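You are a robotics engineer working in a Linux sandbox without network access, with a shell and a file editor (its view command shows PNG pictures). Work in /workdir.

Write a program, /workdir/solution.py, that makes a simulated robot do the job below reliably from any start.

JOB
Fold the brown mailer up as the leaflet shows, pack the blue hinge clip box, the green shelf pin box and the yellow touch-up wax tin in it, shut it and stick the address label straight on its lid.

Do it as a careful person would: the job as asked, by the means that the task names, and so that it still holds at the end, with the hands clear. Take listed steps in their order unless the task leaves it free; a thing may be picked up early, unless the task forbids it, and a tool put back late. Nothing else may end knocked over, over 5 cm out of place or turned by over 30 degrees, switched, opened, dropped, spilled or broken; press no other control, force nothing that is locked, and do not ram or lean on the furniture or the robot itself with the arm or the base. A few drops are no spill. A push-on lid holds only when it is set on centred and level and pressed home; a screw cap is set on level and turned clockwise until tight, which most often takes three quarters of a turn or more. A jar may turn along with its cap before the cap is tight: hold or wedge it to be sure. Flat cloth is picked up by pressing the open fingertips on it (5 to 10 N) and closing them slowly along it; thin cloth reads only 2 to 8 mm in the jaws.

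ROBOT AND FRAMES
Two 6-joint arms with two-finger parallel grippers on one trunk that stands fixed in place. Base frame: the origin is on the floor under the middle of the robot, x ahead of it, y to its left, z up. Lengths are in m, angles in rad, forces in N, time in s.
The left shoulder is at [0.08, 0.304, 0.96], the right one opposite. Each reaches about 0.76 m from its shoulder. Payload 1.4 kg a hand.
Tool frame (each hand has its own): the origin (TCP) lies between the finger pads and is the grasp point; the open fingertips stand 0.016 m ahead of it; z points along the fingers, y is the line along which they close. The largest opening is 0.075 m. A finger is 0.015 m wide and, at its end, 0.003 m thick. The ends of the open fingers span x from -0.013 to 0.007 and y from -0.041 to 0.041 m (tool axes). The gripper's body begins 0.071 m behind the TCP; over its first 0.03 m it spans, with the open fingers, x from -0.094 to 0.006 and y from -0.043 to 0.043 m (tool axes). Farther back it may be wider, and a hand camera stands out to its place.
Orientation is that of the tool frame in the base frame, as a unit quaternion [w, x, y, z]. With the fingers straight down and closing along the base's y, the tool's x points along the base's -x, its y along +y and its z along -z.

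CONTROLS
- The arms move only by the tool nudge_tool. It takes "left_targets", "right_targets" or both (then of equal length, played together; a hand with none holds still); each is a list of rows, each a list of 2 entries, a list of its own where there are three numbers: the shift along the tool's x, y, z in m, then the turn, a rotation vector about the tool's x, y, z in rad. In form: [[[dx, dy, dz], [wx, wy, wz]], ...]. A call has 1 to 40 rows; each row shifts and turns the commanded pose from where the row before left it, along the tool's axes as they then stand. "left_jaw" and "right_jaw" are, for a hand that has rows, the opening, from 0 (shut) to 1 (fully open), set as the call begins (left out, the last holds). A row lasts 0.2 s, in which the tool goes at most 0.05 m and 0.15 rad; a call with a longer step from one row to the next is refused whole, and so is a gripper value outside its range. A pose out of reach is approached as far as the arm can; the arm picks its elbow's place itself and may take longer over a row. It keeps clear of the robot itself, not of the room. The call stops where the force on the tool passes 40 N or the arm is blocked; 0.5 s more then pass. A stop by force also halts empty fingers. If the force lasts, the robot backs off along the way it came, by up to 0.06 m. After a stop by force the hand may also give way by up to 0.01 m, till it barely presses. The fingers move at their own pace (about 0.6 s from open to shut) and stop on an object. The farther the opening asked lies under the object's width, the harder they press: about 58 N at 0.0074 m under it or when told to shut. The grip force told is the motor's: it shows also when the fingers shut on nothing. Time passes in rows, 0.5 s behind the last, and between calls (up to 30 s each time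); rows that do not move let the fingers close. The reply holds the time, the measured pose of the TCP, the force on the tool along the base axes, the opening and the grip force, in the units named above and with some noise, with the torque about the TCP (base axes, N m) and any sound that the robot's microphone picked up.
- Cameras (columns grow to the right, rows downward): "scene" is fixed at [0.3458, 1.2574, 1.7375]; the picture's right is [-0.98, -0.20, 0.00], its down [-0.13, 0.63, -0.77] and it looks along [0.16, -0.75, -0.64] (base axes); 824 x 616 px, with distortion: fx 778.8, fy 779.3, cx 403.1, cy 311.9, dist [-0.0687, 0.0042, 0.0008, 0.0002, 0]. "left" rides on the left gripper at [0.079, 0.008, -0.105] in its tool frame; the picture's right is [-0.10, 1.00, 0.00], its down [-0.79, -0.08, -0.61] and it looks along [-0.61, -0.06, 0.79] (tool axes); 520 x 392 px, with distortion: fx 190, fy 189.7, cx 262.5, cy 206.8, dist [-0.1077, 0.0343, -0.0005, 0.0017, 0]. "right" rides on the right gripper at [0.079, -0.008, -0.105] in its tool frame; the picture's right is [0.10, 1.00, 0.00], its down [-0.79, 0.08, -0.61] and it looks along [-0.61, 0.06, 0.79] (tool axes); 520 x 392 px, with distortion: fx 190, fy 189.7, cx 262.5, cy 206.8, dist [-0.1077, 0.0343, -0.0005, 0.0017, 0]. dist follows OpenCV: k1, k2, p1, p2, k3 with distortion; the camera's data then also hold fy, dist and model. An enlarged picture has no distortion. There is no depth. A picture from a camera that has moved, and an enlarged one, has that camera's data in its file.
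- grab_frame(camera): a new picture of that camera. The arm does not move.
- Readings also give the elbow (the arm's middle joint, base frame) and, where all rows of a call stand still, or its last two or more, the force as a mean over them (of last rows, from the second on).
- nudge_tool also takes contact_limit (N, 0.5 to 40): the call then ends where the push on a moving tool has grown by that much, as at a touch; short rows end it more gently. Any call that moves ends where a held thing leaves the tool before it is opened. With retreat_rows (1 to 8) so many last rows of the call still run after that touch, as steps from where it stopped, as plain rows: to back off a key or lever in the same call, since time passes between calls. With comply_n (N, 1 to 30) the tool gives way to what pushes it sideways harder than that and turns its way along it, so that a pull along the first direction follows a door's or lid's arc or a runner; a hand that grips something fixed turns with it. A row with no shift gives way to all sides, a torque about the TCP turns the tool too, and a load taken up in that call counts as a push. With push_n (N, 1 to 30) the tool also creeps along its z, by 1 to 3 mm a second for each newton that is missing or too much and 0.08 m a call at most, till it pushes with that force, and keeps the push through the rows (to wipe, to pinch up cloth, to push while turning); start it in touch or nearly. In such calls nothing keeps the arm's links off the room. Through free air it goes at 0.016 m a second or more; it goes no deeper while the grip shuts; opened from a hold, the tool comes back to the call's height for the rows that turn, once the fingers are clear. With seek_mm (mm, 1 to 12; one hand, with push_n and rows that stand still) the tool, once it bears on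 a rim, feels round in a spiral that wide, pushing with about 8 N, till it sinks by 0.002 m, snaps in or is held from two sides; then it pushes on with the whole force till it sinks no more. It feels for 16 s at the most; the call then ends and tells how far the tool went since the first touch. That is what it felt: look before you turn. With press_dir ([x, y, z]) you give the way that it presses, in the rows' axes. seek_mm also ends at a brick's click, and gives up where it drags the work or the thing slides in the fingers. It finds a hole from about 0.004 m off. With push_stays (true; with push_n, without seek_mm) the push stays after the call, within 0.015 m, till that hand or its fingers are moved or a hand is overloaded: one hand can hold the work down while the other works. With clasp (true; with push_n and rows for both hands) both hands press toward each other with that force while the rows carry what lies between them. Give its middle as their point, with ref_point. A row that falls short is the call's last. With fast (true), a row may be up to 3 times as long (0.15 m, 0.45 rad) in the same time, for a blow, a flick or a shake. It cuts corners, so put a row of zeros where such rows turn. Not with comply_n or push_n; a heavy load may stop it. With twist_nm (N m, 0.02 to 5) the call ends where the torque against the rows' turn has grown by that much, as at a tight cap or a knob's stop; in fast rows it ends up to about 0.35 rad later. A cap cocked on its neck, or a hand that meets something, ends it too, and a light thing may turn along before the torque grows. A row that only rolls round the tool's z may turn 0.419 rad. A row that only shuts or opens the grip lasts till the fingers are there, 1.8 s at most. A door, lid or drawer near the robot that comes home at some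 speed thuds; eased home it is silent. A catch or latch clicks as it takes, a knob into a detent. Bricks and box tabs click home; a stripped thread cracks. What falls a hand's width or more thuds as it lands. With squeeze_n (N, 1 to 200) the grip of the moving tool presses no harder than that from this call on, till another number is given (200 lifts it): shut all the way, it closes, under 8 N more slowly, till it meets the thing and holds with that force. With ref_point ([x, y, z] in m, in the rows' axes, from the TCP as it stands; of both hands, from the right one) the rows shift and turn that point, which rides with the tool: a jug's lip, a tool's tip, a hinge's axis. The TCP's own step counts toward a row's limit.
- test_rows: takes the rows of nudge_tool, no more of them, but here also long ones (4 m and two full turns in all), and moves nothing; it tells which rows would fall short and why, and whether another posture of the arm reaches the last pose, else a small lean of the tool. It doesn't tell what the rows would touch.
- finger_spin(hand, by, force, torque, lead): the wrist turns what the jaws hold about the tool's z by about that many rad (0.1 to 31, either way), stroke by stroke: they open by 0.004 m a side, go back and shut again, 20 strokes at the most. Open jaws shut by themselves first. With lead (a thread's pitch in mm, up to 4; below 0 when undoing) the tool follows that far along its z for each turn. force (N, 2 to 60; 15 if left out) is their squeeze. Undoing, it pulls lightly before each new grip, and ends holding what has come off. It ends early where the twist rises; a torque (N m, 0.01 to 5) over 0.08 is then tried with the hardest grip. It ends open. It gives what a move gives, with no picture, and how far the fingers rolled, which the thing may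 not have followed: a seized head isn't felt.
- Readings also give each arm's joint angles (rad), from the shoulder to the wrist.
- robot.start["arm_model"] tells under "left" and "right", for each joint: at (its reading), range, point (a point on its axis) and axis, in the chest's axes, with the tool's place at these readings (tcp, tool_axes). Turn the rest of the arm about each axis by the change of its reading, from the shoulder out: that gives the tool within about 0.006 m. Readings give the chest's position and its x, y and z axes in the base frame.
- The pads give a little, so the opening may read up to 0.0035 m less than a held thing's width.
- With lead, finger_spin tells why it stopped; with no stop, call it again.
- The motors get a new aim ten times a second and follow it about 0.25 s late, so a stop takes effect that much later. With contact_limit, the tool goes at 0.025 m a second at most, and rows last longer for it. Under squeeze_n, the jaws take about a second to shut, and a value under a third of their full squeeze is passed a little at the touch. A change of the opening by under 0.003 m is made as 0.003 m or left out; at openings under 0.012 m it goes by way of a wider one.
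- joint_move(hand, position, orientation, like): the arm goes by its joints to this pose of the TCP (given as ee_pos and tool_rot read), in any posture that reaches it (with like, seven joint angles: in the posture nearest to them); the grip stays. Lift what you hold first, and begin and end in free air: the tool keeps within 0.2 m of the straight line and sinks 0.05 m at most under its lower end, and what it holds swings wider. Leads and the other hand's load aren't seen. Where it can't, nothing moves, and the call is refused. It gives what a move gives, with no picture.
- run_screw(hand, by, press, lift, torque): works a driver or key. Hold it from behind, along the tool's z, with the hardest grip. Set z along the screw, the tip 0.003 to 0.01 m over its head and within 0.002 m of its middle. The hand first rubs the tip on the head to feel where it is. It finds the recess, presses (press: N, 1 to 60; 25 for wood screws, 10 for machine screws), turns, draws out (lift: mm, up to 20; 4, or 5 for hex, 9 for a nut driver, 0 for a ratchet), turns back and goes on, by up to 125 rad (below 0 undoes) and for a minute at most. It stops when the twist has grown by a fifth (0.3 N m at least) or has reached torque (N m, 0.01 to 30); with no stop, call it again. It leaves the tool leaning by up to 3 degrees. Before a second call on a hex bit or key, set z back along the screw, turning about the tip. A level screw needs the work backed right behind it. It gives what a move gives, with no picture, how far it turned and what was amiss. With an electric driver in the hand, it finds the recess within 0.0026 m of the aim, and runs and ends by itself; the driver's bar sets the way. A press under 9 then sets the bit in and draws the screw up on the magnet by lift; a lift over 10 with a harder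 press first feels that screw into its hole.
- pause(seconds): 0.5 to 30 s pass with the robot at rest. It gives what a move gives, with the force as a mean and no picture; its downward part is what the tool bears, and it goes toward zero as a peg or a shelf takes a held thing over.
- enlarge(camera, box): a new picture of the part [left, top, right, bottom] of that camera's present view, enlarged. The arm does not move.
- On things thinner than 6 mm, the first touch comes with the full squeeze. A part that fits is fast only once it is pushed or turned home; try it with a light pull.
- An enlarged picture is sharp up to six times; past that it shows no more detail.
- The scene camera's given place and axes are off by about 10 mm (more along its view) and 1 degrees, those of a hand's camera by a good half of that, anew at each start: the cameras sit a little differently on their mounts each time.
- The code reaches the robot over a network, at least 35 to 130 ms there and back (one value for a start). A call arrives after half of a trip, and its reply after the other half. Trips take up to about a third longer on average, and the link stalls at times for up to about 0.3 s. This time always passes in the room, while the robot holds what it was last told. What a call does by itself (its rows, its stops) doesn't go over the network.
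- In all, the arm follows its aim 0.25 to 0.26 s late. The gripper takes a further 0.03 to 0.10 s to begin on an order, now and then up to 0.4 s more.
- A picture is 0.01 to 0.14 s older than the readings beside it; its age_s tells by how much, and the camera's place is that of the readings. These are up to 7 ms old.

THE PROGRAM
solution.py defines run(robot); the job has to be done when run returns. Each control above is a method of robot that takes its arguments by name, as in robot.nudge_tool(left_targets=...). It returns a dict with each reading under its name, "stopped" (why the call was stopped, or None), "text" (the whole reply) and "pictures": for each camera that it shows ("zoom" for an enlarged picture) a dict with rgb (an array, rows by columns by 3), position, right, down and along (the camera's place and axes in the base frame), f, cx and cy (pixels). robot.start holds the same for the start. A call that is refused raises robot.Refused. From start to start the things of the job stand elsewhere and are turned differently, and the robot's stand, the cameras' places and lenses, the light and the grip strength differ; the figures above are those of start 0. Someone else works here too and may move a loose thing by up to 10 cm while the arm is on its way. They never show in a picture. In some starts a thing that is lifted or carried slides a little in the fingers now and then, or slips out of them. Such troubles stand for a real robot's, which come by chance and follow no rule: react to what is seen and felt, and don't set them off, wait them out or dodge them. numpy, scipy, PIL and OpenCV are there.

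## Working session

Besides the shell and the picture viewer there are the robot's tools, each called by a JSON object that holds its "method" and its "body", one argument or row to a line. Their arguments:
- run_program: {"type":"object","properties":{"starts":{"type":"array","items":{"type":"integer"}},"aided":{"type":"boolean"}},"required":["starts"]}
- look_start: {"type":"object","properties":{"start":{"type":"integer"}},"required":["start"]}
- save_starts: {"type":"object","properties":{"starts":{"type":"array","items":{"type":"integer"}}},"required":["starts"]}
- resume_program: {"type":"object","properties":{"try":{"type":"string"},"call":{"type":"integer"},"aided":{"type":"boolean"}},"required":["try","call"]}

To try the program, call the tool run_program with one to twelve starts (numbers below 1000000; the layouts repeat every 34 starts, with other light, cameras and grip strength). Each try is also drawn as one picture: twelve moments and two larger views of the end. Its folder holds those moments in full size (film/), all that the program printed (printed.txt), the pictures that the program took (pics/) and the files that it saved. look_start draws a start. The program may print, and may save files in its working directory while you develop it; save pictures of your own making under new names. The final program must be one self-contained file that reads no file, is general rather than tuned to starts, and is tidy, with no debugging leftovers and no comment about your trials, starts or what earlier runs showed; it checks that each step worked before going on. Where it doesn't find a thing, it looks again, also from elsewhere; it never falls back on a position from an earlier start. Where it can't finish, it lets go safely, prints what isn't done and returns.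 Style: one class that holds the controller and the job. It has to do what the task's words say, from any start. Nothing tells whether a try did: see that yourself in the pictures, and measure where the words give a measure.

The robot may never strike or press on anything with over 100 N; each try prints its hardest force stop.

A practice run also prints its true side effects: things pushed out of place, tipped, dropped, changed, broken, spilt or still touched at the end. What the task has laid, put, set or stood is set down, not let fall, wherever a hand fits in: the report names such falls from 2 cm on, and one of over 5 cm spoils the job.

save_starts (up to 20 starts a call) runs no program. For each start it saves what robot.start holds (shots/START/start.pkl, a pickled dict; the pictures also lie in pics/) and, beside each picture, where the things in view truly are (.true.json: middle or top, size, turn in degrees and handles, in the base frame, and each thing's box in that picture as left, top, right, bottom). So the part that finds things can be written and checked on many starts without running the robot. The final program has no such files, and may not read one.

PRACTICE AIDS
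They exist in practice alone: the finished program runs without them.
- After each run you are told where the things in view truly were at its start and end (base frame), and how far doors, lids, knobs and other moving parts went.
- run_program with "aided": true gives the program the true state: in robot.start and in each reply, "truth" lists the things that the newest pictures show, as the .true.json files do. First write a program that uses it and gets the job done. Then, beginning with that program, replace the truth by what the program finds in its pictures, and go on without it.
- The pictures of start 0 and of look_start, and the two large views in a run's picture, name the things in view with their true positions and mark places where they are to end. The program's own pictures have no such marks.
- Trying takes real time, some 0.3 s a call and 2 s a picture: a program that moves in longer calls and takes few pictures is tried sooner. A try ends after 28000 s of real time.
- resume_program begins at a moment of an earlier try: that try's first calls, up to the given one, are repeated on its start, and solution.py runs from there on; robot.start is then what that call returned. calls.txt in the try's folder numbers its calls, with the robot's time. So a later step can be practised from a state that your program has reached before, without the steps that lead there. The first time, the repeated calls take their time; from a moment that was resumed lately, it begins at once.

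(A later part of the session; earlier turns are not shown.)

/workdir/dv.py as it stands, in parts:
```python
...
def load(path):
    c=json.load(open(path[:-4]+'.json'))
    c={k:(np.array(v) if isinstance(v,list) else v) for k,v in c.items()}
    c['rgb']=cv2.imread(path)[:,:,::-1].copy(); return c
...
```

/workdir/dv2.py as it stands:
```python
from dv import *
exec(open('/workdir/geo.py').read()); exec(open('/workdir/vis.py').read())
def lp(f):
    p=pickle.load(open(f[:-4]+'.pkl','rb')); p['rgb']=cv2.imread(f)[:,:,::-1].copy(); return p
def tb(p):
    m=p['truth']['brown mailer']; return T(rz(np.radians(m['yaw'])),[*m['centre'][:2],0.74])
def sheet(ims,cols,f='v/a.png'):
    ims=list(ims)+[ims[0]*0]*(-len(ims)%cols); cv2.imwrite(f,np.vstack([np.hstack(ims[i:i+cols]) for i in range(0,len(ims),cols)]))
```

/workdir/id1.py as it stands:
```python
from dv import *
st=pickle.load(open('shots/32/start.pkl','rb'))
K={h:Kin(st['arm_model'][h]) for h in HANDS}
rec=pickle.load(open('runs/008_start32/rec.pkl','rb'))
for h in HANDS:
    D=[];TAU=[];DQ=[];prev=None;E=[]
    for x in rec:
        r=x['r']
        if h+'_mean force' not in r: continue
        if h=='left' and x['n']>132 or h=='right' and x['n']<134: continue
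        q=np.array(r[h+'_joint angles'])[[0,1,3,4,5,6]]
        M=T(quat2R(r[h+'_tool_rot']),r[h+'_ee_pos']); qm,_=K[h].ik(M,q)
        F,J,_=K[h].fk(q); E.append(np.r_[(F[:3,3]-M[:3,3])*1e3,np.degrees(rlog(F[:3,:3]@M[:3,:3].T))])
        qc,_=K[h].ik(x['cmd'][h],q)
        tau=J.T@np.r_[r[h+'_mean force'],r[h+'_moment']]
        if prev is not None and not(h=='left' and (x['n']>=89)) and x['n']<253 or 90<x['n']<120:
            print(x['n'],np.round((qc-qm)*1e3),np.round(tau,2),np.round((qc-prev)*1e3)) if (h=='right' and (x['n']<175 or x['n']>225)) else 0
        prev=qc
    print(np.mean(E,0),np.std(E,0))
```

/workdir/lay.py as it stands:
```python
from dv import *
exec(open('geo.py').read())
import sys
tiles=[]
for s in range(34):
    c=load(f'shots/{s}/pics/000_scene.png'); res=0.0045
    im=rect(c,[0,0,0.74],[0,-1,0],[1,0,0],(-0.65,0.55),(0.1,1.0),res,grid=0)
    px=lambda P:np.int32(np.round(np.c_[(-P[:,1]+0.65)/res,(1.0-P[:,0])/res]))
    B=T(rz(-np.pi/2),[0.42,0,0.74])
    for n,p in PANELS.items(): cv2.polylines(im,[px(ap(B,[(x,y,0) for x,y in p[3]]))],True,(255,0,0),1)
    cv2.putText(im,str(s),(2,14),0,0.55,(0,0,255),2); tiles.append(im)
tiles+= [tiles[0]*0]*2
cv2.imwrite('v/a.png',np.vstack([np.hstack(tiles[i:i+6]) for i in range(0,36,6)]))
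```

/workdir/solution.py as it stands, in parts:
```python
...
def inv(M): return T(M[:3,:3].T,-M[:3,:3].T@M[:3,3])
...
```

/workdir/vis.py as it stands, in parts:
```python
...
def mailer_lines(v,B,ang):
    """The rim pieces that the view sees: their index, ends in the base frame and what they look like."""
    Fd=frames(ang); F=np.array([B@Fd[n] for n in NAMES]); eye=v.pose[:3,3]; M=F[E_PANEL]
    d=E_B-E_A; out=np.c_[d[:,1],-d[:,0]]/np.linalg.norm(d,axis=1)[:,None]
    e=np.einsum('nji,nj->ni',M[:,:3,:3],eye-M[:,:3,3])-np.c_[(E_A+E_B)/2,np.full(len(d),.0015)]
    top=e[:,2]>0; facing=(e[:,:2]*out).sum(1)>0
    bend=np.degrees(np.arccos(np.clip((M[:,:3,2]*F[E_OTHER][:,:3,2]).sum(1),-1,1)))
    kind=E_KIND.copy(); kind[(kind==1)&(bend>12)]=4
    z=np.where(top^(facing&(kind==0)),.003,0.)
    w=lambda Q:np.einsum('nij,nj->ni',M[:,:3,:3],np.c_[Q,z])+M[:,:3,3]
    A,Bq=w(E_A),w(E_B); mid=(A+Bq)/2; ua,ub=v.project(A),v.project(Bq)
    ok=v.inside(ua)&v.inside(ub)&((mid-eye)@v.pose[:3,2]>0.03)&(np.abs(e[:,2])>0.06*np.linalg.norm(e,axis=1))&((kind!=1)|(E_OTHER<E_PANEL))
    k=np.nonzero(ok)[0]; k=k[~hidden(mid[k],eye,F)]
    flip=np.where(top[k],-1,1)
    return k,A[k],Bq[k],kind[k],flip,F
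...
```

```bash
cd /workdir && cat > lay2.py <<'E'
import json,glob,numpy as np
for s in range(34):
    th={}
    for f in glob.glob(f'shots/{s}/pics/*.true.json'):
        for t in json.load(open(f))['things']: th[t['name']]=t
    c=json.load(open(f'shots/{s}/pics/000_scene.json'))
    g=lambda n:'%4d %4d %4d'%(th[n]['centre'][0]*1e3,th[n]['centre'][1]*1e3,th[n]['yaw']) if n in th else '   -    -    -'
    print('%2d'%s,'|'.join(g(n) for n in ('brown mailer','label feeder','address label','blue hinge clip box','green shelf pin box','yellow touch-up wax tin')),np.round(c['position'],2))
E
python3 lay2.py; python3 lay.py
```

```text
 0  454  119  -80| 457 -186  -62| 419 -206  -62| 438  566  -50| 557  534 -115| 669  442    1 [0.35 1.26 1.74]
 1  353  119  -93|   -    -    -| 341 -273  -97| 417  512 -102| 340  408  164| 479  364   93 [-0.05  0.84  1.42]
 2  440   25 -105| 512 -208  -59| 475 -230  -59| 376  500  -57| 312  257   71| 381  376 -171 [0.12 0.76 1.48]
 3  424    2 -120| 393 -290  -70| 353 -305  -70| 464  300  -30| 318  218   -6| 624  415 -108 [0.26 0.82 1.54]
 4  456   28 -124| 505 -375 -104| 463 -364 -104| 387  346  -17| 557  414    2| 681  241   37 [0.07 1.15 2.15]
 5  487  -29  -89|   -    -    -| 650 -299  -87| 533  279   75| 560  418    2| 678  250  -14 [ 0.1  -0.63  1.98]
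 6  449   90 -118| 402 -274 -123| 366 -250 -123| 447  474  -12| 649  360 -144| 460  376  112 [ 0.17 -0.73  1.86]
 7  380  152 -106| 437 -216  -56| 401 -240  -56| 466  436   83| 556  320 -125| 434  551  126 [0.3  0.95 1.39]
 8  434   33  -84|   -    -    -| 487 -321  -54| 500  410 -137| 577  298 -100| 675  327 -100 [ 0.2  -0.73  1.41]
 9  447   55   44| 545 -159 -121| 508 -137 -121| 353  416  -25| 508  307  -73| 391  588  -90 [0.3  1.24 1.69]
10  470   67   32|   -    -    -| 398 -235  -90| 416  519  111| 579  287   16| 539  435 -160 [-0.16  1.02  1.73]
11  442  117 -107| 518 -223  -92| 475 -221  -92| 616  362  111| 464  453  -31| 606  498  168 [ 0.02 -0.38  1.69]
12  423   19 -101|   -    -    -| 356 -330  -72| 485  284    0| 593  292  -86| 307  270   59 [0.02 0.81 1.38]
13  468   19 -135|   -    -    -| 445 -311  -73| 536  340 -139| 374  229  -25| 530  241  -60 [ 0.2  -0.56  1.56]
14  446  123  -95|   -    -    -| 410 -239 -106| 427  548  131| 539  379  -59| 693  381  156 [-0.36  0.9   1.64]
15  391  137  -76|   -    -    -| 378 -259 -101| 562  490  -32| 293  543 -123| 588  388  146 [0.34 0.98 1.47]
16  331   23  -93|   -    -    -| 357 -288  -74| 360  388 -153| 547  272  -73| 502  376  161 [-0.24  1.02  1.64]
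17  371  103 -131|   -    -    -| 330 -253  -93| 251  304  -79| 292  486  118| 494  362  -60 [0.22 0.96 1.41]
18  453  106  -80|   -    -    -| 511 -230  -55| 531  438   72| 641  383   76| 679  478  -63 [0.24 0.84 1.43]
19  402  119 -117| 366 -219 -128| 332 -193 -128| 386  524   51| 397  388  127| 554  484   42 [0.12 0.93 1.93]
20  338   79  -58|   -    -    -| 481 -259  -71| 392  402 -162| 237  407  133| 532  401   16 [0.01 0.89 1.42]
21  324  -24 -124|   -    -    -| 370 -344  -74| 302  427   74| 470  329  -39| 341  206   45 [-0.04  0.7   1.53]
22  444  111  -75| 412 -221 -114| 372 -203 -114| 458  461  -98| 574  350 -172| 518  571   34 [0.19 0.77 1.62]
23  416   94 -120| 495 -246 -106| 454 -233 -106| 404  356 -144| 494  487  171| 636  317    7 [-0.02 -0.31  1.7 ]
24  443    5  -82|   -    -    -| 505 -356  -82| 383  284 -169| 466  402  -51| 595  241 -149 [0.32 0.14 1.83]
25  411    0  -70| 568 -277  -99| 526 -270  -99| 379  345 -170| 616  361   20| 503  251  -27 [0.05 0.77 1.45]
26  457  189 -105|   -    -    -| 634 -223  -94| 485  461   78| 631  352 -111| 574  478   36 [ 0.39 -0.91  1.65]
27  376   -8 -115|   -    -    -| 412 -392  -55| 255  378 -150| 409  402  162| 297  261  -42 [-0.76  0.97  1.79]
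28  401  -54 -101|   -    -    -| 403 -402  -64| 355  276    5| 547  373  -63| 520  214   33 [0.26 0.66 1.6 ]
29  465   16  -99|   -    -    -| 515 -344  -60| 428  357 -170| 651  292  142| 533  382  103 [0.35 0.99 1.84]
30  384    5  -91| 414 -335 -106| 372 -323 -106| 622  304 -120| 424  417  -22| 523  319 -141 [ 0.11 -0.11  1.81]
31  483  141  -88| 521 -236  -56| 485 -260  -56| 429  468  103| 543  506 -175| 662  352   97 [0.4  0.74 1.66]
32  418   -9  -96| 565 -336 -111| 525 -321 -111| 505  387  174| 487  286   15| 572  260 -102 [0.34 0.68 1.63]
33  408  162  -57| 512 -154  -63| 473 -174  -63| 425  444  -67| 371  539  -11| 525  496  133 [-0.29  0.96  1.64]
```

View /workdir/v/a.png

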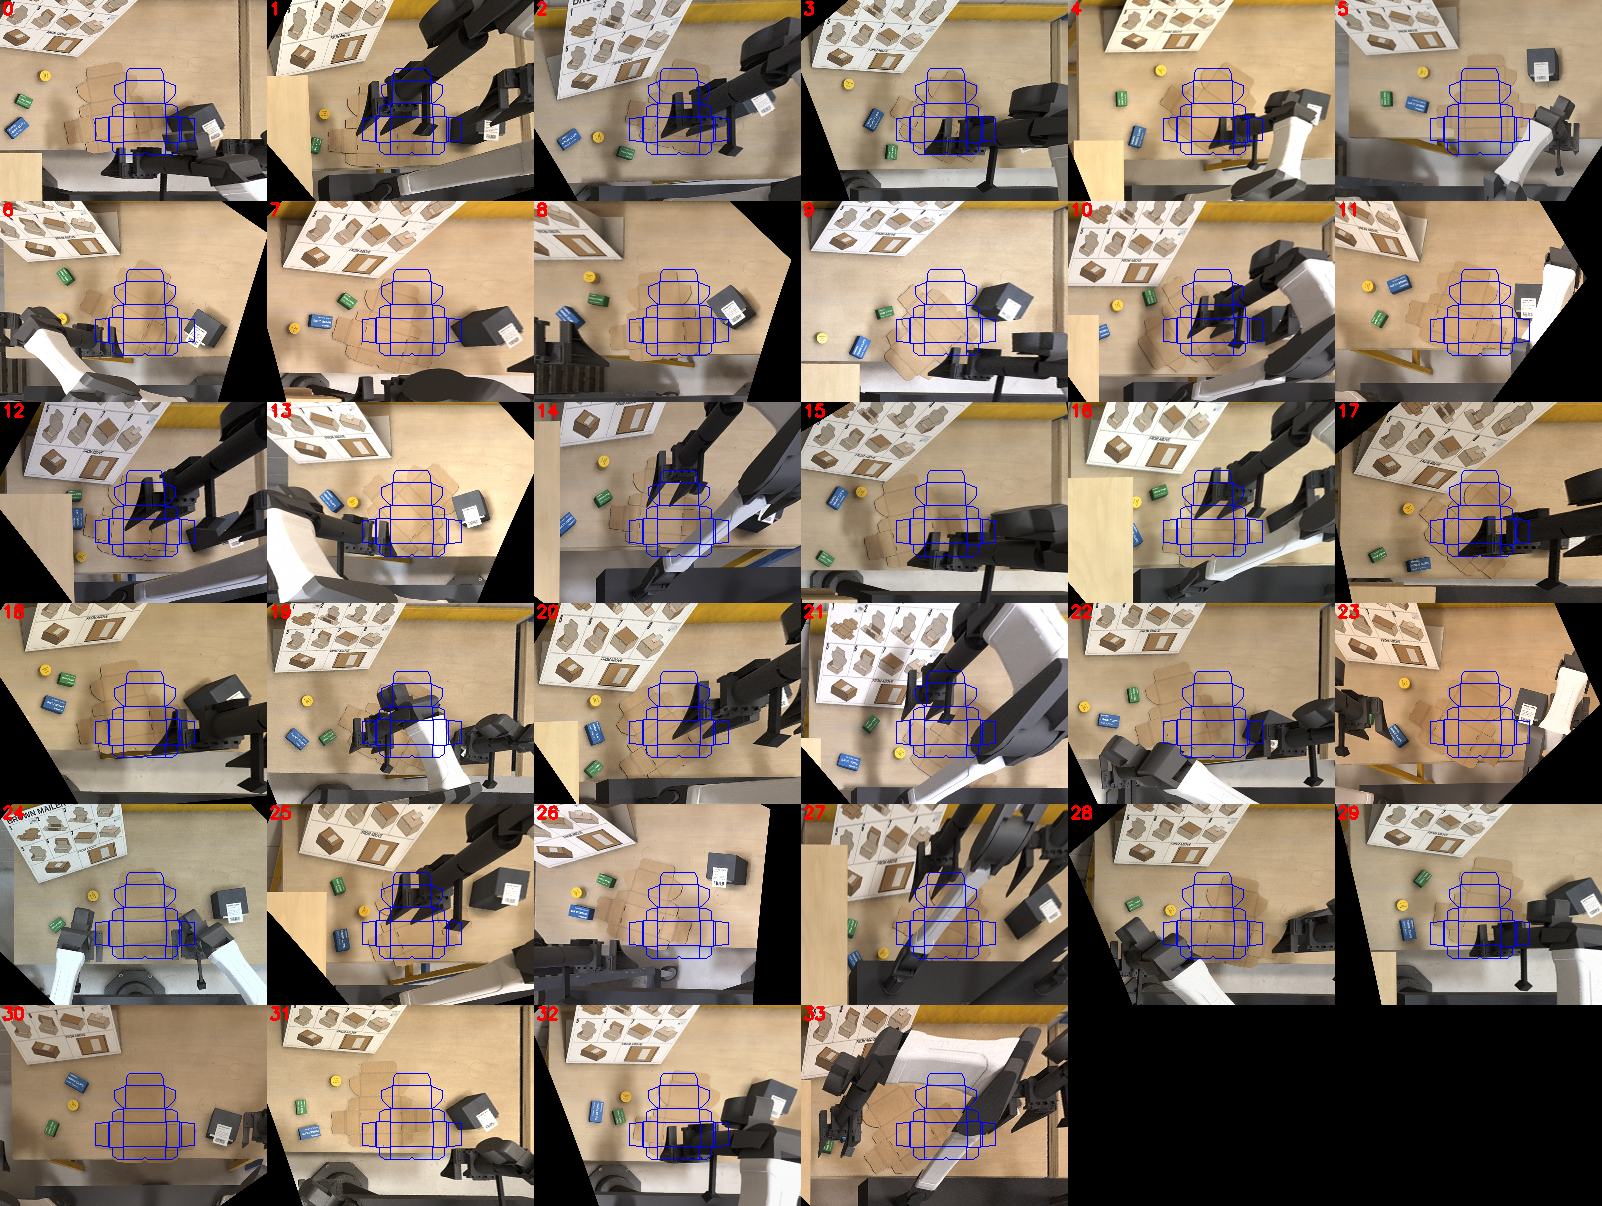

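```bash
cd /workdir && mkdir -p old src && cp solution.py old/ && mv exp*.py id1.py t1.py t2.py old/ && cat > src/a_base.py <<'E'
"""Folds a roll-end mailer from its flat blank, packs three things in it, shuts it and labels it.

The box frame lies on the bench under the middle of the mailer's base: X to the right seen from the front wall,
Y toward the lid, Z up. Lengths are in m, forces in N, fold angles and headings in degrees.
"""
from types import SimpleNamespace

import cv2
import numpy as np
from scipy.optimize import least_squares
from scipy.spatial.transform import Rotation

HANDS = ('left', 'right')
SIDE = {'left': -1, 'right': 1}
OTHER = {'left': 'right', 'right': 'left'}
BENCH = 0.74
CARD = 0.003
TIP = np.array([-0.001, 0, 0.016])
JOINTS = [0, 1, 3, 4, 5, 6]
STIFFNESS = np.array([80, 80, 80, 10, 10, 10.0])
FRICTION_LAG = np.array([4, 13, 7, 6, 7, 7]) * 1e-3
UP = np.array([0, 0, 1.0])


# ---------------------------------------------------------------- poses

def unit(v):
    v = np.asarray(v, float)
    return v / np.linalg.norm(v)


def cos_sin(deg):
    return np.cos(np.radians(deg)), np.sin(np.radians(deg))


def rexp(w):
    return cv2.Rodrigues(np.asarray(w, float).reshape(3, 1))[0]


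def rlog(R):
    return Rotation.from_matrix(R).as_rotvec()


def turn_z(deg):
    return rexp([0, 0, np.radians(deg)])


def pose(R=np.eye(3), p=(0, 0, 0)):
    M = np.eye(4)
    M[:3, :3], M[:3, 3] = R, p
    return M


def on_bench(x, y, heading):
    return pose(turn_z(heading), [x, y, BENCH])


def heading_of(M):
    return np.degrees(np.arctan2(M[1, 0], M[0, 0]))


def wrap(deg, period=360):
    return (deg + period / 2) % period - period / 2


def inverse(M):
    return pose(M[:3, :3].T, -M[:3, :3].T @ M[:3, 3])


def apply(M, points):
    return np.asarray(points, float) @ M[:3, :3].T + M[:3, 3]


def nearest_rotation(A):
    U, _, V = np.linalg.svd(A)
    return U @ V


def axes(z, x):
    """The rotation with this z axis whose x axis is nearest to x."""
    z = unit(z)
    x = unit(np.asarray(x, float) - z * np.dot(x, z))
    return np.column_stack([x, np.cross(z, x), z])


def lean(toward, tilt):
    """A direction that points down and leans by tilt toward the given heading."""
    (ca, sa), (ct, st) = cos_sin(toward), cos_sin(tilt)
    return np.array([st * ca, st * sa, -ct])


def tip_at(p, R, point=TIP):
    return pose(R, np.asarray(p, float) - R @ point)


def between(A, B, s):
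    R = A[:3, :3] @ rexp(s * rlog(A[:3, :3].T @ B[:3, :3]))
    return tip_at((1 - s) * apply(A, TIP) + s * apply(B, TIP), R)


def gap(A, B):
    """How far the fingertip goes and the tool turns from one pose to the other."""
    return np.linalg.norm(apply(A, TIP) - apply(B, TIP)), np.linalg.norm(rlog(A[:3, :3].T @ B[:3, :3]))


# ---------------------------------------------------------------- arm model

def arm_model(data, chest):
    return SimpleNamespace(
        at=np.array(data['at'])[JOINTS], limits=np.array(data['range'])[JOINTS],
        points=np.array(data['point'])[JOINTS] + chest, axes=np.array([unit(data['axis'][j]) for j in JOINTS]),
        tool=pose(nearest_rotation(np.array(data['tool_axes']).T), np.array(data['tcp']) + chest))


def forward(model, q):
    """The tool's pose, its Jacobian and the joints' places."""
    G, places, directions = np.eye(4), np.zeros((6, 3)), np.zeros((6, 3))
    for i in range(6):
        places[i], directions[i] = G[:3, :3] @ model.points[i] + G[:3, 3], G[:3, :3] @ model.axes[i]
        R = rexp(model.axes[i] * (q[i] - model.at[i]))
        G = G @ pose(R, model.points[i] - R @ model.points[i])
    M = G @ model.tool
    return M, np.vstack([np.cross(directions, M[:3, 3] - places).T, directions.T]), places


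def solve_joints(model, M, q, margin=0.0):
    """Joint angles near q for the pose M, and the error that is left."""
    for _ in range(40):
        F, J, _ = forward(model, q)
        e = np.r_[M[:3, 3] - F[:3, 3], 0.2 * rlog(M[:3, :3] @ F[:3, :3].T)]
        if np.abs(e).max() < 1e-4:
            break
        J[3:] *= 0.2
        d = np.linalg.solve(J.T @ J + 1e-4 * np.eye(6), J.T @ e)
        q = np.clip(q + d * min(1, 0.5 / np.abs(d).max()), model.limits[:, 0] + margin, model.limits[:, 1] - margin)
    return q, np.linalg.norm(e)


E
cat > src/b_mailer.py <<'E'
# ---------------------------------------------------------------- the mailer

WALL_Y, EAR_X, OUTER_X, TOP_X, INNER_X, RIM_X = 0.0555, 0.0947, 0.0982, 0.1574, 0.1642, 0.221
LID_Y, WING_X, TUCK_Y = 0.1145, 0.087, 0.222
WALL_HEIGHT = 0.061


def mirrored(outline):
    return [(-x, y) for x, y in outline][::-1]


def rounded(cx, cy, r, first, last, n):
    return [(cx + r * np.cos(a), cy + r * np.sin(a)) for a in np.radians(np.linspace(first, last, n))]


def cut_panels():
    """Each panel's parent, a point on its crease, the crease's axis and its outline in the flat blank."""
    def both(half):
        return half + mirrored(half)
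    table = {
        'base': (None, None, None, both([(OUTER_X, -WALL_Y), (OUTER_X, WALL_Y)])),
        'front wall': ('base', (0, -WALL_Y), (-1, 0),
                       both(rounded(0, -0.114, 0.0105, 70, 0, 3) + [(EAR_X, -0.114), (EAR_X, -WALL_Y)])),
        'back wall': ('base', (0, WALL_Y), (1, 0), both([(EAR_X, WALL_Y), (EAR_X, LID_Y)])),
        'lid': ('back wall', (0, LID_Y), (1, 0), both([(WING_X, LID_Y), (WING_X, TUCK_Y)])),
        'tuck flap': ('lid', (0, TUCK_Y), (1, 0), both([(0.0825, TUCK_Y)] + rounded(0.0585, 0.252, 0.024, 0, 90, 5)))}
    ear = [(EAR_X, 0.0587), (0.147, 0.0587), (0.147, 0.097), (0.124, 0.111), (EAR_X, 0.1125)]
    wing = [(WING_X, 0.117), (0.1, 0.121), (0.115, 0.133), (0.128, 0.149), (0.137, 0.162), (0.137, 0.198),
            (WING_X, 0.216)]
    for hand, s in SIDE.items():
        for name, parent, x, outline in (
                ('front ear', 'front wall', EAR_X, [(x, -y) for x, y in ear][::-1]),
                ('back ear', 'back wall', EAR_X, ear),
                ('outer wall', 'base', OUTER_X, [(OUTER_X, -0.057), (TOP_X, -0.057), (TOP_X, 0.057), (OUTER_X, 0.057)]),
                ('wall top', f'{hand} outer wall', TOP_X,
                 [(TOP_X, -0.055), (INNER_X, -0.055), (INNER_X, 0.055), (TOP_X, 0.055)]),
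                ('inner wall', f'{hand} wall top', INNER_X,
                 [(INNER_X, -0.0535), (RIM_X, -0.05), (RIM_X, 0.05), (INNER_X, 0.0535)]),
                ('wing', 'lid', WING_X, wing)):
            table[f'{hand} {name}'] = (parent, (s * x, 0), (0, -s), outline if s > 0 else mirrored(outline))
    return {name: SimpleNamespace(parent=row[0], point=row[1], axis=row[2], outline=row[3])
            for name, row in table.items()}


PANELS = cut_panels()
NAMES = list(PANELS)
CUT, CREASE, SLOT, SLIT, FOLD = range(5)


def carried_by(name):
    return [] if name == 'base' else carried_by(PANELS[name].parent) + [name]


def panel_frames(angles):
    """Where each panel's part of the flat blank lies in the box frame at these fold angles."""
    frames = {'base': np.eye(4)}
    for name in NAMES[1:]:
        panel = PANELS[name]
        R, p = rexp(np.radians(angles.get(name, 0)) * np.array([*panel.axis, 0])), np.array([*panel.point, CARD / 2])
        frames[name] = frames[panel.parent] @ pose(R, p - R @ p)
    return frames


def rim_pieces(step=0.012):
    """The panels' rims in short pieces: each one's panel, ends, kind and the panel beyond it."""
    rows = []

    def add(panel, a, b, kind, beyond=-1):
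        n = max(1, round(np.linalg.norm(np.subtract(b, a)) / step))
        points = np.linspace(a, b, n + 1)
        rows.extend((panel, *points[i], *points[i + 1], kind, beyond) for i in range(n))

    def on_crease(panel, ends):
        return all(abs((x - panel.point[0]) * panel.axis[1] - (y - panel.point[1]) * panel.axis[0]) < 1e-5
                   for x, y in ends)

    for k, (name, panel) in enumerate(PANELS.items()):
        for ends in zip(panel.outline, panel.outline[1:] + panel.outline[:1]):
            children = [j for j, p in enumerate(PANELS.values()) if p.parent == name and on_crease(p, ends)]
            if panel.parent and on_crease(panel, ends):
                add(k, *ends, CREASE, NAMES.index(panel.parent))
            elif children:
                add(k, *ends, CREASE, children[0])
            elif np.linalg.norm(np.subtract(*ends)) > 0.004:
                add(k, *ends, SLIT if all(abs(x) < 0.158 and 0.056 < abs(y) < 0.059 for x, y in ends) else CUT)
    for sx in (1, -1):
        for sy in (1, -1):
            slot = [(sx * x, sy * y) for x, y in ((0.089, 0.0175), (0.089, 0.041), (0.094, 0.041), (0.094, 0.0175))]
            slot = slot[::sx * sy]
            for ends in zip(slot, slot[1:] + slot[:1]):
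                add(0, *ends, SLOT)
    rows = np.array(rows)
    a, b = rows[:, 1:3], rows[:, 3:5]
    along = (b - a) / np.linalg.norm(b - a, axis=1)[:, None]
    return SimpleNamespace(panel=rows[:, 0].astype(int), a=a, b=b, outward=np.c_[along[:, 1], -along[:, 0]],
                           kind=rows[:, 5].astype(int), beyond=rows[:, 6].astype(int))


RIMS = rim_pieces()
HULLS = [cv2.convexHull(np.float32(p.outline))[:, 0].astype(float) for p in PANELS.values()]
CARRIES = {hinge: np.array([hinge in carried_by(n) for n in NAMES]) for hinge in NAMES[1:]}


def behind_card(points, eye, frames):
    """Which points lie behind a panel, seen from the eye."""
    hidden = np.zeros(len(points), bool)
    for frame, hull in zip(frames, HULLS):
        p, e = (apply(inverse(frame), x) - UP * CARD / 2 for x in (points, eye))
        k = np.nonzero((p[:, 2] * e[2] < 0) & (np.abs(p[:, 2]) > 0.002))[0]
        x = p[k, :2] + (e[:2] - p[k, :2]) * (p[k, 2] / (p[k, 2] - e[2]))[:, None]
        d = np.roll(hull, -1, 0) - hull
        d /= np.linalg.norm(d, axis=1)[:, None]
        hidden[k] |= (d[:, 0] * (x[:, None, 1] - hull[:, 1]) - d[:, 1] * (x[:, None, 0] - hull[:, 0]) > -0.001).all(1)
    return hidden


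E
cat > src/c_vision.py <<'E'
# ---------------------------------------------------------------- pictures

def make_view(picture):
    """A picture with its camera, its log brightness, how brown it is and where it shows the dark hands."""
    rgb = picture['rgb']
    told = pose(nearest_rotation(np.column_stack([picture[k] for k in ('right', 'down', 'along')])),
                picture['position'])
    log = np.log(cv2.GaussianBlur(rgb.astype(np.float32), (0, 0), 0.7) + 4)
    bright = log.mean(2)
    brown = cv2.GaussianBlur(log[..., 0] - 0.5 * log[..., 1] - 0.5 * log[..., 2], (0, 0), 0.7)
    level, block = np.percentile(bright, 75), np.ones((7, 7), np.uint8)
    dark = ((bright < level - 0.85) & (brown < np.percentile(brown, 75) - 0.08)) | (bright < level - 1.3)
    dark = cv2.dilate(cv2.morphologyEx(np.uint8(dark), cv2.MORPH_OPEN, block), block)
    return SimpleNamespace(
        rgb=rgb, told=told, prior=told, pose=told, size=np.array(rgb.shape[1::-1]),
        focal=np.array([picture['f'], picture.get('fy', picture['f'])]), centre=np.array([picture['cx'], picture['cy']]),
        dist=np.array(picture.get('dist', np.zeros(5)), float), layers=np.dstack([bright, brown, np.float32(dark)]))


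def project(view, points):
    d = (np.asarray(points, float) - view.pose[:3, 3]) @ view.pose[:3, :3]
    depth = np.maximum(d[..., 2], 1e-3)
    x, y = d[..., 0] / depth, d[..., 1] / depth
    k1, k2, p1, p2, _ = view.dist
    r2 = np.minimum(x * x + y * y, 6)
    g = 1 + k1 * r2 + k2 * r2 * r2
    return np.stack([x * g + 2 * p1 * x * y + p2 * (r2 + 2 * x * x),
                     y * g + p1 * (r2 + 2 * y * y) + 2 * p2 * x * y], -1) * view.focal + view.centre


def in_picture(view, uv, margin=4):
    return ((uv > margin) & (uv < view.size - 1 - margin)).all(-1)


def sample(image, uv, fill=1):
    flat = np.clip(uv, -1e4, 1e4).astype(np.float32).reshape(uv.shape[0], -1, 2)
    out = cv2.remap(image, flat[..., 0], flat[..., 1], cv2.INTER_LINEAR, borderValue=(fill,) * 4)
    return out.reshape(uv.shape[:-1] + image.shape[2:])


def level_grid(x_range, y_range, z, cell):
    """Points of a level plane, rows along x and columns along y."""
    x, y = np.meshgrid(np.arange(*x_range, cell), np.arange(*y_range, cell), indexing='ij')
    return np.dstack([x, y, np.full_like(x, z)])


def blank_candidates(view, count=10, cell=0.005):
    """Poses at which the flat blank's outline lies best on the steps from bench colour to card colour."""
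    grid = level_grid((-0.05, 0.95), (-0.55, 0.65), BENCH, cell)
    layers = sample(view.layers, project(view, grid))
    seen = np.float32(layers[..., 2] < 0.05)
    weight = cv2.GaussianBlur(seen, (0, 0), 1.2)
    brown = cv2.GaussianBlur(layers[..., 1] * seen, (0, 0), 1.2) / (weight + 1e-3)
    slope = np.dstack(np.gradient(brown)) * (weight > 0.6)[..., None]
    slope = cv2.GaussianBlur(slope / np.hypot(np.linalg.norm(slope, axis=2), 0.008)[..., None], (0, 0), 1.2)
    cut = RIMS.kind == CUT
    middle, outward = (RIMS.a + RIMS.b)[cut] / 2, RIMS.outward[cut]
    spectra = [np.fft.rfft2(slope[..., i]) for i in range(2)]
    headings, scores = np.arange(-180, 180, 5), []
    for heading in headings:
        R = turn_z(heading)[:2, :2]
        stamp = np.zeros(slope.shape)
        np.add.at(stamp, tuple((np.round(middle @ R.T / cell).astype(int) % slope.shape[:2]).T), -outward @ R.T)
        scores.append(np.fft.irfft2(sum(spectra[i] * np.conj(np.fft.rfft2(stamp[..., i])) for i in range(2)),
                                    slope.shape[:2]))
    scores = np.array(scores)
    scores[:, (np.abs(grid[..., 0] - 0.43) > 0.27) | (np.abs(grid[..., 1] - 0.06) > 0.36)] = -np.inf
    found = []
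    for _ in range(count):
        k, i, j = np.unravel_index(scores.argmax(), scores.shape)
        found.append(on_bench(*grid[i, j, :2], headings[k]))
        scores[np.abs(wrap(headings - headings[k])) < 8, max(i - 3, 0):i + 4, max(j - 3, 0):j + 4] = -np.inf
    return found


def visible_rims(view, frames):
    """The rim pieces that the view shows: index, ends, kind and on which side of them the card lies."""
    eye, M = view.pose[:3, 3], frames[RIMS.panel]
    to_eye = np.einsum('nji,nj->ni', M[:, :3, :3], eye - M[:, :3, 3])
    to_eye -= np.c_[(RIMS.a + RIMS.b) / 2, np.full(len(M), CARD / 2)]
    from_above, facing = to_eye[:, 2] > 0, (to_eye[:, :2] * RIMS.outward).sum(1) > 0
    bent = (M[:, :3, 2] * frames[RIMS.beyond][:, :3, 2]).sum(1) < np.cos(np.radians(12))
    kind = np.where((RIMS.kind == CREASE) & bent, FOLD, RIMS.kind)
    height = np.where(from_above ^ (facing & (kind == CUT)), CARD, 0)
    a, b = (np.einsum('nij,nj->ni', M[:, :3, :3], np.c_[end, height]) + M[:, :3, 3] for end in (RIMS.a, RIMS.b))
    middle = (a + b) / 2
    k = np.nonzero(in_picture(view, project(view, a)) & in_picture(view, project(view, b))
                   & ((middle - eye) @ view.pose[:3, 2] > 0.03) & ((kind != CREASE) | (RIMS.beyond < RIMS.panel))
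                   & (np.abs(to_eye[:, 2]) > 0.06 * np.linalg.norm(to_eye, axis=1)))[0]
    k = k[~behind_card(middle[k], eye, frames)]
    return k, a[k], b[k], kind[k], np.where(from_above[k], 1, -1)


def edge_strength(view, a, b, kind, side, reach):
    """How much each line across a rim piece looks like that rim, pixel by pixel, and whether it is in the clear."""
    ua, ub = project(view, a), project(view, b)
    length = np.linalg.norm(ub - ua, axis=1)
    normal = (ub - ua)[:, ::-1] * [1, -1] / np.maximum(length, 1e-6)[:, None]
    uv = (ua[:, None, None] + (ub - ua)[:, None, None] * np.linspace(0.1, 0.9, 5)[:, None, None]
          + normal[:, None, None] * np.arange(-reach - 3, reach + 4)[:, None])
    bright, brown, dark = np.moveaxis(sample(view.layers, uv).mean(1), 2, 0)
    step = np.abs(bright[:, 4:-2] - bright[:, 2:-4])
    colour = (brown[:, 4:-2] - brown[:, 2:-4]) * side[:, None]
    groove = (bright[:, 6:] + bright[:, :-6]) / 2 - (bright[:, 2:-4] + bright[:, 3:-3] + bright[:, 4:-2]) / 3

    def level(x):
        return np.maximum(x, 0) / (1 + np.maximum(x, 0))
    kind = kind[:, None]
    strength = np.where(kind == CUT, 0.6 * level(colour / 0.02) + 0.4 * level(step / 0.08),
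                        np.where((kind == CREASE) | (kind == SLIT), level(groove / 0.03), level(step / 0.06)))
    return strength, dark[:, 3:-3] < 0.1, normal, np.clip(length / 6, 0.2, 1.5)


def fit_mailer(views, box, angles, free=None, box_slack=(0.01, 0.05), camera_slack=(0.002, 0.006),
               widths=(12, 9, 6, 4, 3, 2, 1.5, 1.5)):
    """Moves the box, the free creases (name: slack in degrees) and the cameras till the rims lie on the edges seen."""
    free, angles = free or {}, dict(angles)
    first = 3 + len(free)
    slack = np.r_[box_slack[0], box_slack, np.radians(list(free.values())),
                  np.tile(np.repeat(camera_slack, 3), len(views))]
    moved = np.zeros(len(slack))
    result = SimpleNamespace(box=box, angles=angles, score=0, count=0, poses=[v.prior for v in views])
    for view in views:
        view.pose = view.prior
    for width in widths:
        local, reach, parts = panel_frames(angles), int(2.5 * width + 2), []
        frames = np.array([box @ local[n] for n in NAMES])
        for i, view in enumerate(views):
            k, a, b, kind, side = visible_rims(view, frames)
            if len(k) < 3:
                continue
            strength, clear, normal, weight = edge_strength(view, a, b, kind, side, reach)
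            P = (a + b) / 2
            G = np.stack([((project(view, P + e) - project(view, P)) * normal).sum(1) for e in np.eye(3) * 1e-4], 1) * 1e4
            J = np.zeros((len(k), len(slack)))
            J[:, :2], J[:, 2] = G[:, :2], np.cross(P - box[:3, 3], G)[:, 2]
            for c, name in enumerate(free):
                M, panel = box @ local[name], PANELS[name]
                lever = np.cross(P - apply(M, [*panel.point, CARD / 2]), G)
                J[:, 3 + c] = CARRIES[name][RIMS.panel[k]] * (lever @ M[:3, :3] @ [*panel.axis, 0])
            J[:, first + 6 * i:first + 6 * i + 6] = -np.c_[G, np.cross(P - view.pose[:3, 3], G)]
            parts.append((J, strength ** 2 * clear, weight, clear[:, reach], k))
        if not parts:
            return result
        J, strength, weight, clear, k = (np.concatenate(x) for x in zip(*parts))
        offsets, step = np.arange(-reach, reach + 1), np.zeros(len(slack))
        for _ in range(6):
            near = np.exp(-0.5 * ((offsets - (J @ step)[:, None]) / width) ** 2)
            mass = (strength * near).sum(1)
            target = (strength * near * offsets).sum(1) / (mass + 1e-9)
            w = weight * mass / (mass + 0.03 * near.sum(1) + 0.1) / (width ** 2 + 1) / 2
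            information = J.T @ (w[:, None] * J) + np.diag(slack ** -2.0)
            step = np.linalg.solve(information, J.T @ (w * target) - moved / slack ** 2)
        moved += step
        box = pose(rexp(UP * step[2]) @ box[:3, :3], box[:3, 3] + [*step[:2], 0])
        for c, name in enumerate(free):
            angles[name] = angles.get(name, 0) + np.degrees(step[3 + c])
        for view, c in zip(views, step[first:].reshape(-1, 6)):
            view.pose = pose(rexp(c[3:]) @ view.pose[:3, :3], view.pose[:3, 3] + c[:3])
    hit = np.sqrt((strength * (np.abs(offsets - (J @ step)[:, None]) < 1.6)).max(1))
    weight = weight * clear
    result.box, result.poses, result.covariance = box, [v.pose for v in views], np.linalg.inv(information)
    result.score, result.count = (hit * weight).sum() / (weight.sum() + 5), weight.sum()
    result.hit, result.weight, result.panel = hit, weight, RIMS.panel[k]
    return result


def locate_blank(view):
    """The flat blank anywhere in a view whose camera is known only roughly."""
    fits = [fit_mailer([view], box, {}, box_slack=(0.03, 0.15), camera_slack=(0.012, 0.05),
                       widths=(9, 7, 5, 4, 3, 2, 1.5, 1.5)) for box in blank_candidates(view)]
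    return max(fits, key=lambda f: (f.score - 0.3) * f.count)


E
cat > dv3.py <<'E'
import json,glob,pickle,sys,time,os
for _f in ('a_base','b_mailer','c_vision'): exec(open(f'/workdir/src/{_f}.py').read())
np.set_printoptions(precision=4,suppress=True,linewidth=200)
def load(path):
    if os.path.exists(path[:-4]+'.json'):
        c=json.load(open(path[:-4]+'.json')); c={k:(np.array(v) if isinstance(v,list) else v) for k,v in c.items()}
    else: c=pickle.load(open(path[:-4]+'.pkl','rb'))
    c['rgb']=cv2.imread(path)[:,:,::-1].copy(); return c
def truth(s):
    th={}
    for f in glob.glob(f'/workdir/shots/{s%34}/pics/*.true.json'):
        for t in json.load(open(f))['things']: th[t['name']]=t
    return th
def sheet(ims,cols,f='/workdir/v/a.png'):
    h=max(i.shape[0] for i in ims); w=max(i.shape[1] for i in ims)
    ims=[cv2.copyMakeBorder(i,0,h-i.shape[0],0,w-i.shape[1],0) for i in ims]
    ims=list(ims)+[ims[0]*0]*(-len(ims)%cols); cv2.imwrite(f,np.vstack([np.hstack(ims[i:i+cols]) for i in range(0,len(ims),cols)]))
def draw(v,B,ang,scale=1.0,text=''):
    im=cv2.resize(v.rgb[:,:,::-1],None,fx=scale,fy=scale,interpolation=cv2.INTER_CUBIC if scale>=1 else cv2.INTER_AREA); L=panel_frames(ang)
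    if B is not None:
      k,A,Bq,kind,_=visible_rims(v,np.array([B@L[n] for n in NAMES]))
      for a,b,c in zip(project(v,A),project(v,Bq),kind):
        a,b=a+(b-a)*0.25,b-(b-a)*0.25
        cv2.line(im,tuple(np.int32(((a+.5)*scale-.5)*16)),tuple(np.int32(((b+.5)*scale-.5)*16)),[(255,0,0),(0,160,0),(0,0,255),(255,0,255),(0,255,255)][c],1,cv2.LINE_AA,4)
    cv2.putText(im,text,(2,14),0,0.5,(0,0,255),1)
    return im
E
cat > t1.py <<'E'
from dv3 import *
ims=[]
for s in range(34):
    m=truth(s)['brown mailer']; o='%2d'%s
    for c in ('scene','left','right'):
        v=make_view(load(f'shots/{s}/pics/000_{c}.png')); t=time.time(); f=locate_blank(v)
        e=np.linalg.norm(f.box[:2,3]-m['centre'][:2])*1e3; a=wrap(heading_of(f.box)-m['yaw'])
        o+=' | %.2f %3d e%3d a%4d %s'%(f.score,f.count,e,a,' ' if e<50 and abs(a)<9 else 'X')
    print(o)
print(time.time()-t)
E
python3 t1.py; python3 -c "
import pickle
s=pickle.load(open('shots/0/start.pkl','rb')); print([k for k in s]); print(s['arm_model']['left']['range'],s['arm_model']['right']['range']); print(s['arm_model']['left']['point'])"
```

```text
 0 | 0.65 288 e  8 a   0   | 0.56 205 e  8 a  -1   | 0.61 212 e 23 a   3  
 1 | 0.70 299 e 23 a   0   | 0.61 246 e 13 a  -1   | 0.59 300 e  3 a   0  
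 2 | 0.65 210 e 14 a   0   | 0.61 210 e  9 a  -2   | 0.61 212 e  7 a   0  
 3 | 0.67 269 e 21 a   1   | 0.60 240 e  3 a   0   | 0.60 285 e  5 a   0  
 4 | 0.61 194 e 11 a   0   | 0.60 215 e 14 a   0   | 0.62 206 e 16 a  -1  
 5 | 0.60 307 e  1 a   0   | 0.56 178 e 35 a   3   | 0.56 182 e  9 a   0  
 6 | 0.64 322 e 14 a   0   | 0.61 215 e 19 a   3   | 0.59 226 e  9 a   2  
 7 | 0.66 319 e 12 a  -1   | 0.40 129 e468 a  31 X | 0.59 282 e  5 a  -1  
 8 | 0.64 360 e 30 a   1   | 0.60 229 e  4 a  -2   | 0.60 233 e  2 a   2  
 9 | 0.64 258 e 16 a   0   | 0.54 260 e 12 a   2   | 0.63 205 e 17 a   0  
10 | 0.61 259 e 20 a   1   | 0.65 254 e 19 a   2   | 0.57 236 e  3 a   1  
11 | 0.64 380 e 17 a   0   | 0.53 139 e 18 a   1   | 0.63 203 e  9 a   1  
12 | 0.67 310 e 22 a   1   | 0.57 221 e 10 a   1   | 0.60 254 e 12 a  -2  
13 | 0.61 348 e 19 a   0   | 0.58 193 e  2 a   0   | 0.58 204 e 26 a   5  
14 | 0.61 254 e  9 a   0   | 0.63 247 e  3 a  -1   | 0.58 235 e  6 a   1  
15 | 0.63 330 e  4 a   0   | 0.59 251 e  9 a   1   | 0.60 265 e 26 a   5  
16 | 0.55 240 e 17 a   0   | 0.64 298 e 13 a   0   | 0.63 322 e 12 a  -4  
17 | 0.68 249 e 18 a   0   | 0.62 234 e 19 a  -2   | 0.55 276 e 16 a  -4  
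18 | 0.65 349 e  5 a   0   | 0.59 221 e 12 a  -2   | 0.60 211 e 10 a   0  
19 | 0.52 210 e  9 a   0   | 0.58 217 e 18 a   0   | 0.60 274 e 10 a   5  
20 | 0.65 280 e  7 a   0   | 0.59 248 e  4 a   1   | 0.62 312 e 16 a   2  
21 | 0.51 232 e 24 a   0   | 0.65 266 e  8 a   0   | 0.59 293 e  5 a  -2  
22 | 0.61 316 e 16 a   0   | 0.50 218 e 38 a 175 X | 0.58 221 e  9 a   0  
23 | 0.65 384 e 19 a   1   | 0.58 258 e 14 a   0   | 0.63 203 e 40 a   4  
24 | 0.58 313 e 11 a   0   | 0.59 205 e  2 a   1   | 0.64 246 e  3 a  -1  
25 | 0.62 247 e 22 a  -1   | 0.59 280 e  2 a  -1   | 0.59 230 e  7 a   0  
26 | 0.66 305 e 18 a   0   | 0.58 225 e 10 a   1   | 0.60 213 e 19 a   0  
27 | 0.50 177 e 39 a   0   | 0.63 274 e  9 a  -2   | 0.60 273 e  2 a   0  
28 | 0.65 364 e  5 a   0   | 0.63 181 e 10 a   0   | 0.62 302 e  5 a  -2  
29 | 0.62 235 e 11 a   0   | 0.63 208 e 15 a  -2   | 0.59 217 e 11 a   1  
30 | 0.61 334 e 21 a   0   | 0.59 193 e 27 a   2   | 0.63 229 e 33 a   5  
31 | 0.60 317 e  6 a  -1   | 0.63 124 e 32 a  -3   | 0.58 197 e  5 a  -1  
32 | 0.60 216 e 11 a   0   | 0.59 240 e 26 a  -4   | 0.64 217 e 16 a   2  
33 | 0.62 296 e 16 a  -1   | 0.60 171 e 15 a   1   | 0.59 248 e 11 a  -1  
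1.028381586074829
['stopped', 'text', 't', 'left_ee_pos', 'left_tool_rot', 'left_force', 'left_moment', 'left_gripper_width', 'left_grasp_force', 'left_joint angles', 'left_elbow', 'right_ee_pos', 'right_tool_rot', 'right_force', 'right_moment', 'right_gripper_width', 'right_grasp_force', 'right_joint angles', 'right_elbow', 'chest position', 'chest axes', 'pictures', 'arm_model']
[[-2.58309, 3.01942], [-1.53589, 2.05949], [0.0, 0.0], [0.03491, 3.05433], [-1.53589, 1.53589], [0.03491, 3.10669], [-2.05949, 2.05949]] [[-2.58309, 3.01942], [-1.53589, 2.05949], [0.0, 0.0], [0.03491, 3.05433], [-1.53589, 1.53589], [0.03491, 3.10669], [-2.05949, 2.05949]]
[[0.06, 0.3, -0.0409], [0.0795, 0.3043, 0.0], [0.0795, 0.3043, 0.0], [0.0566, 0.2992, 0.263], [0.3015, 0.3529, 0.2348], [0.3402, 0.3613, 0.1609], [0.3016, 0.3531, 0.1255]]
```

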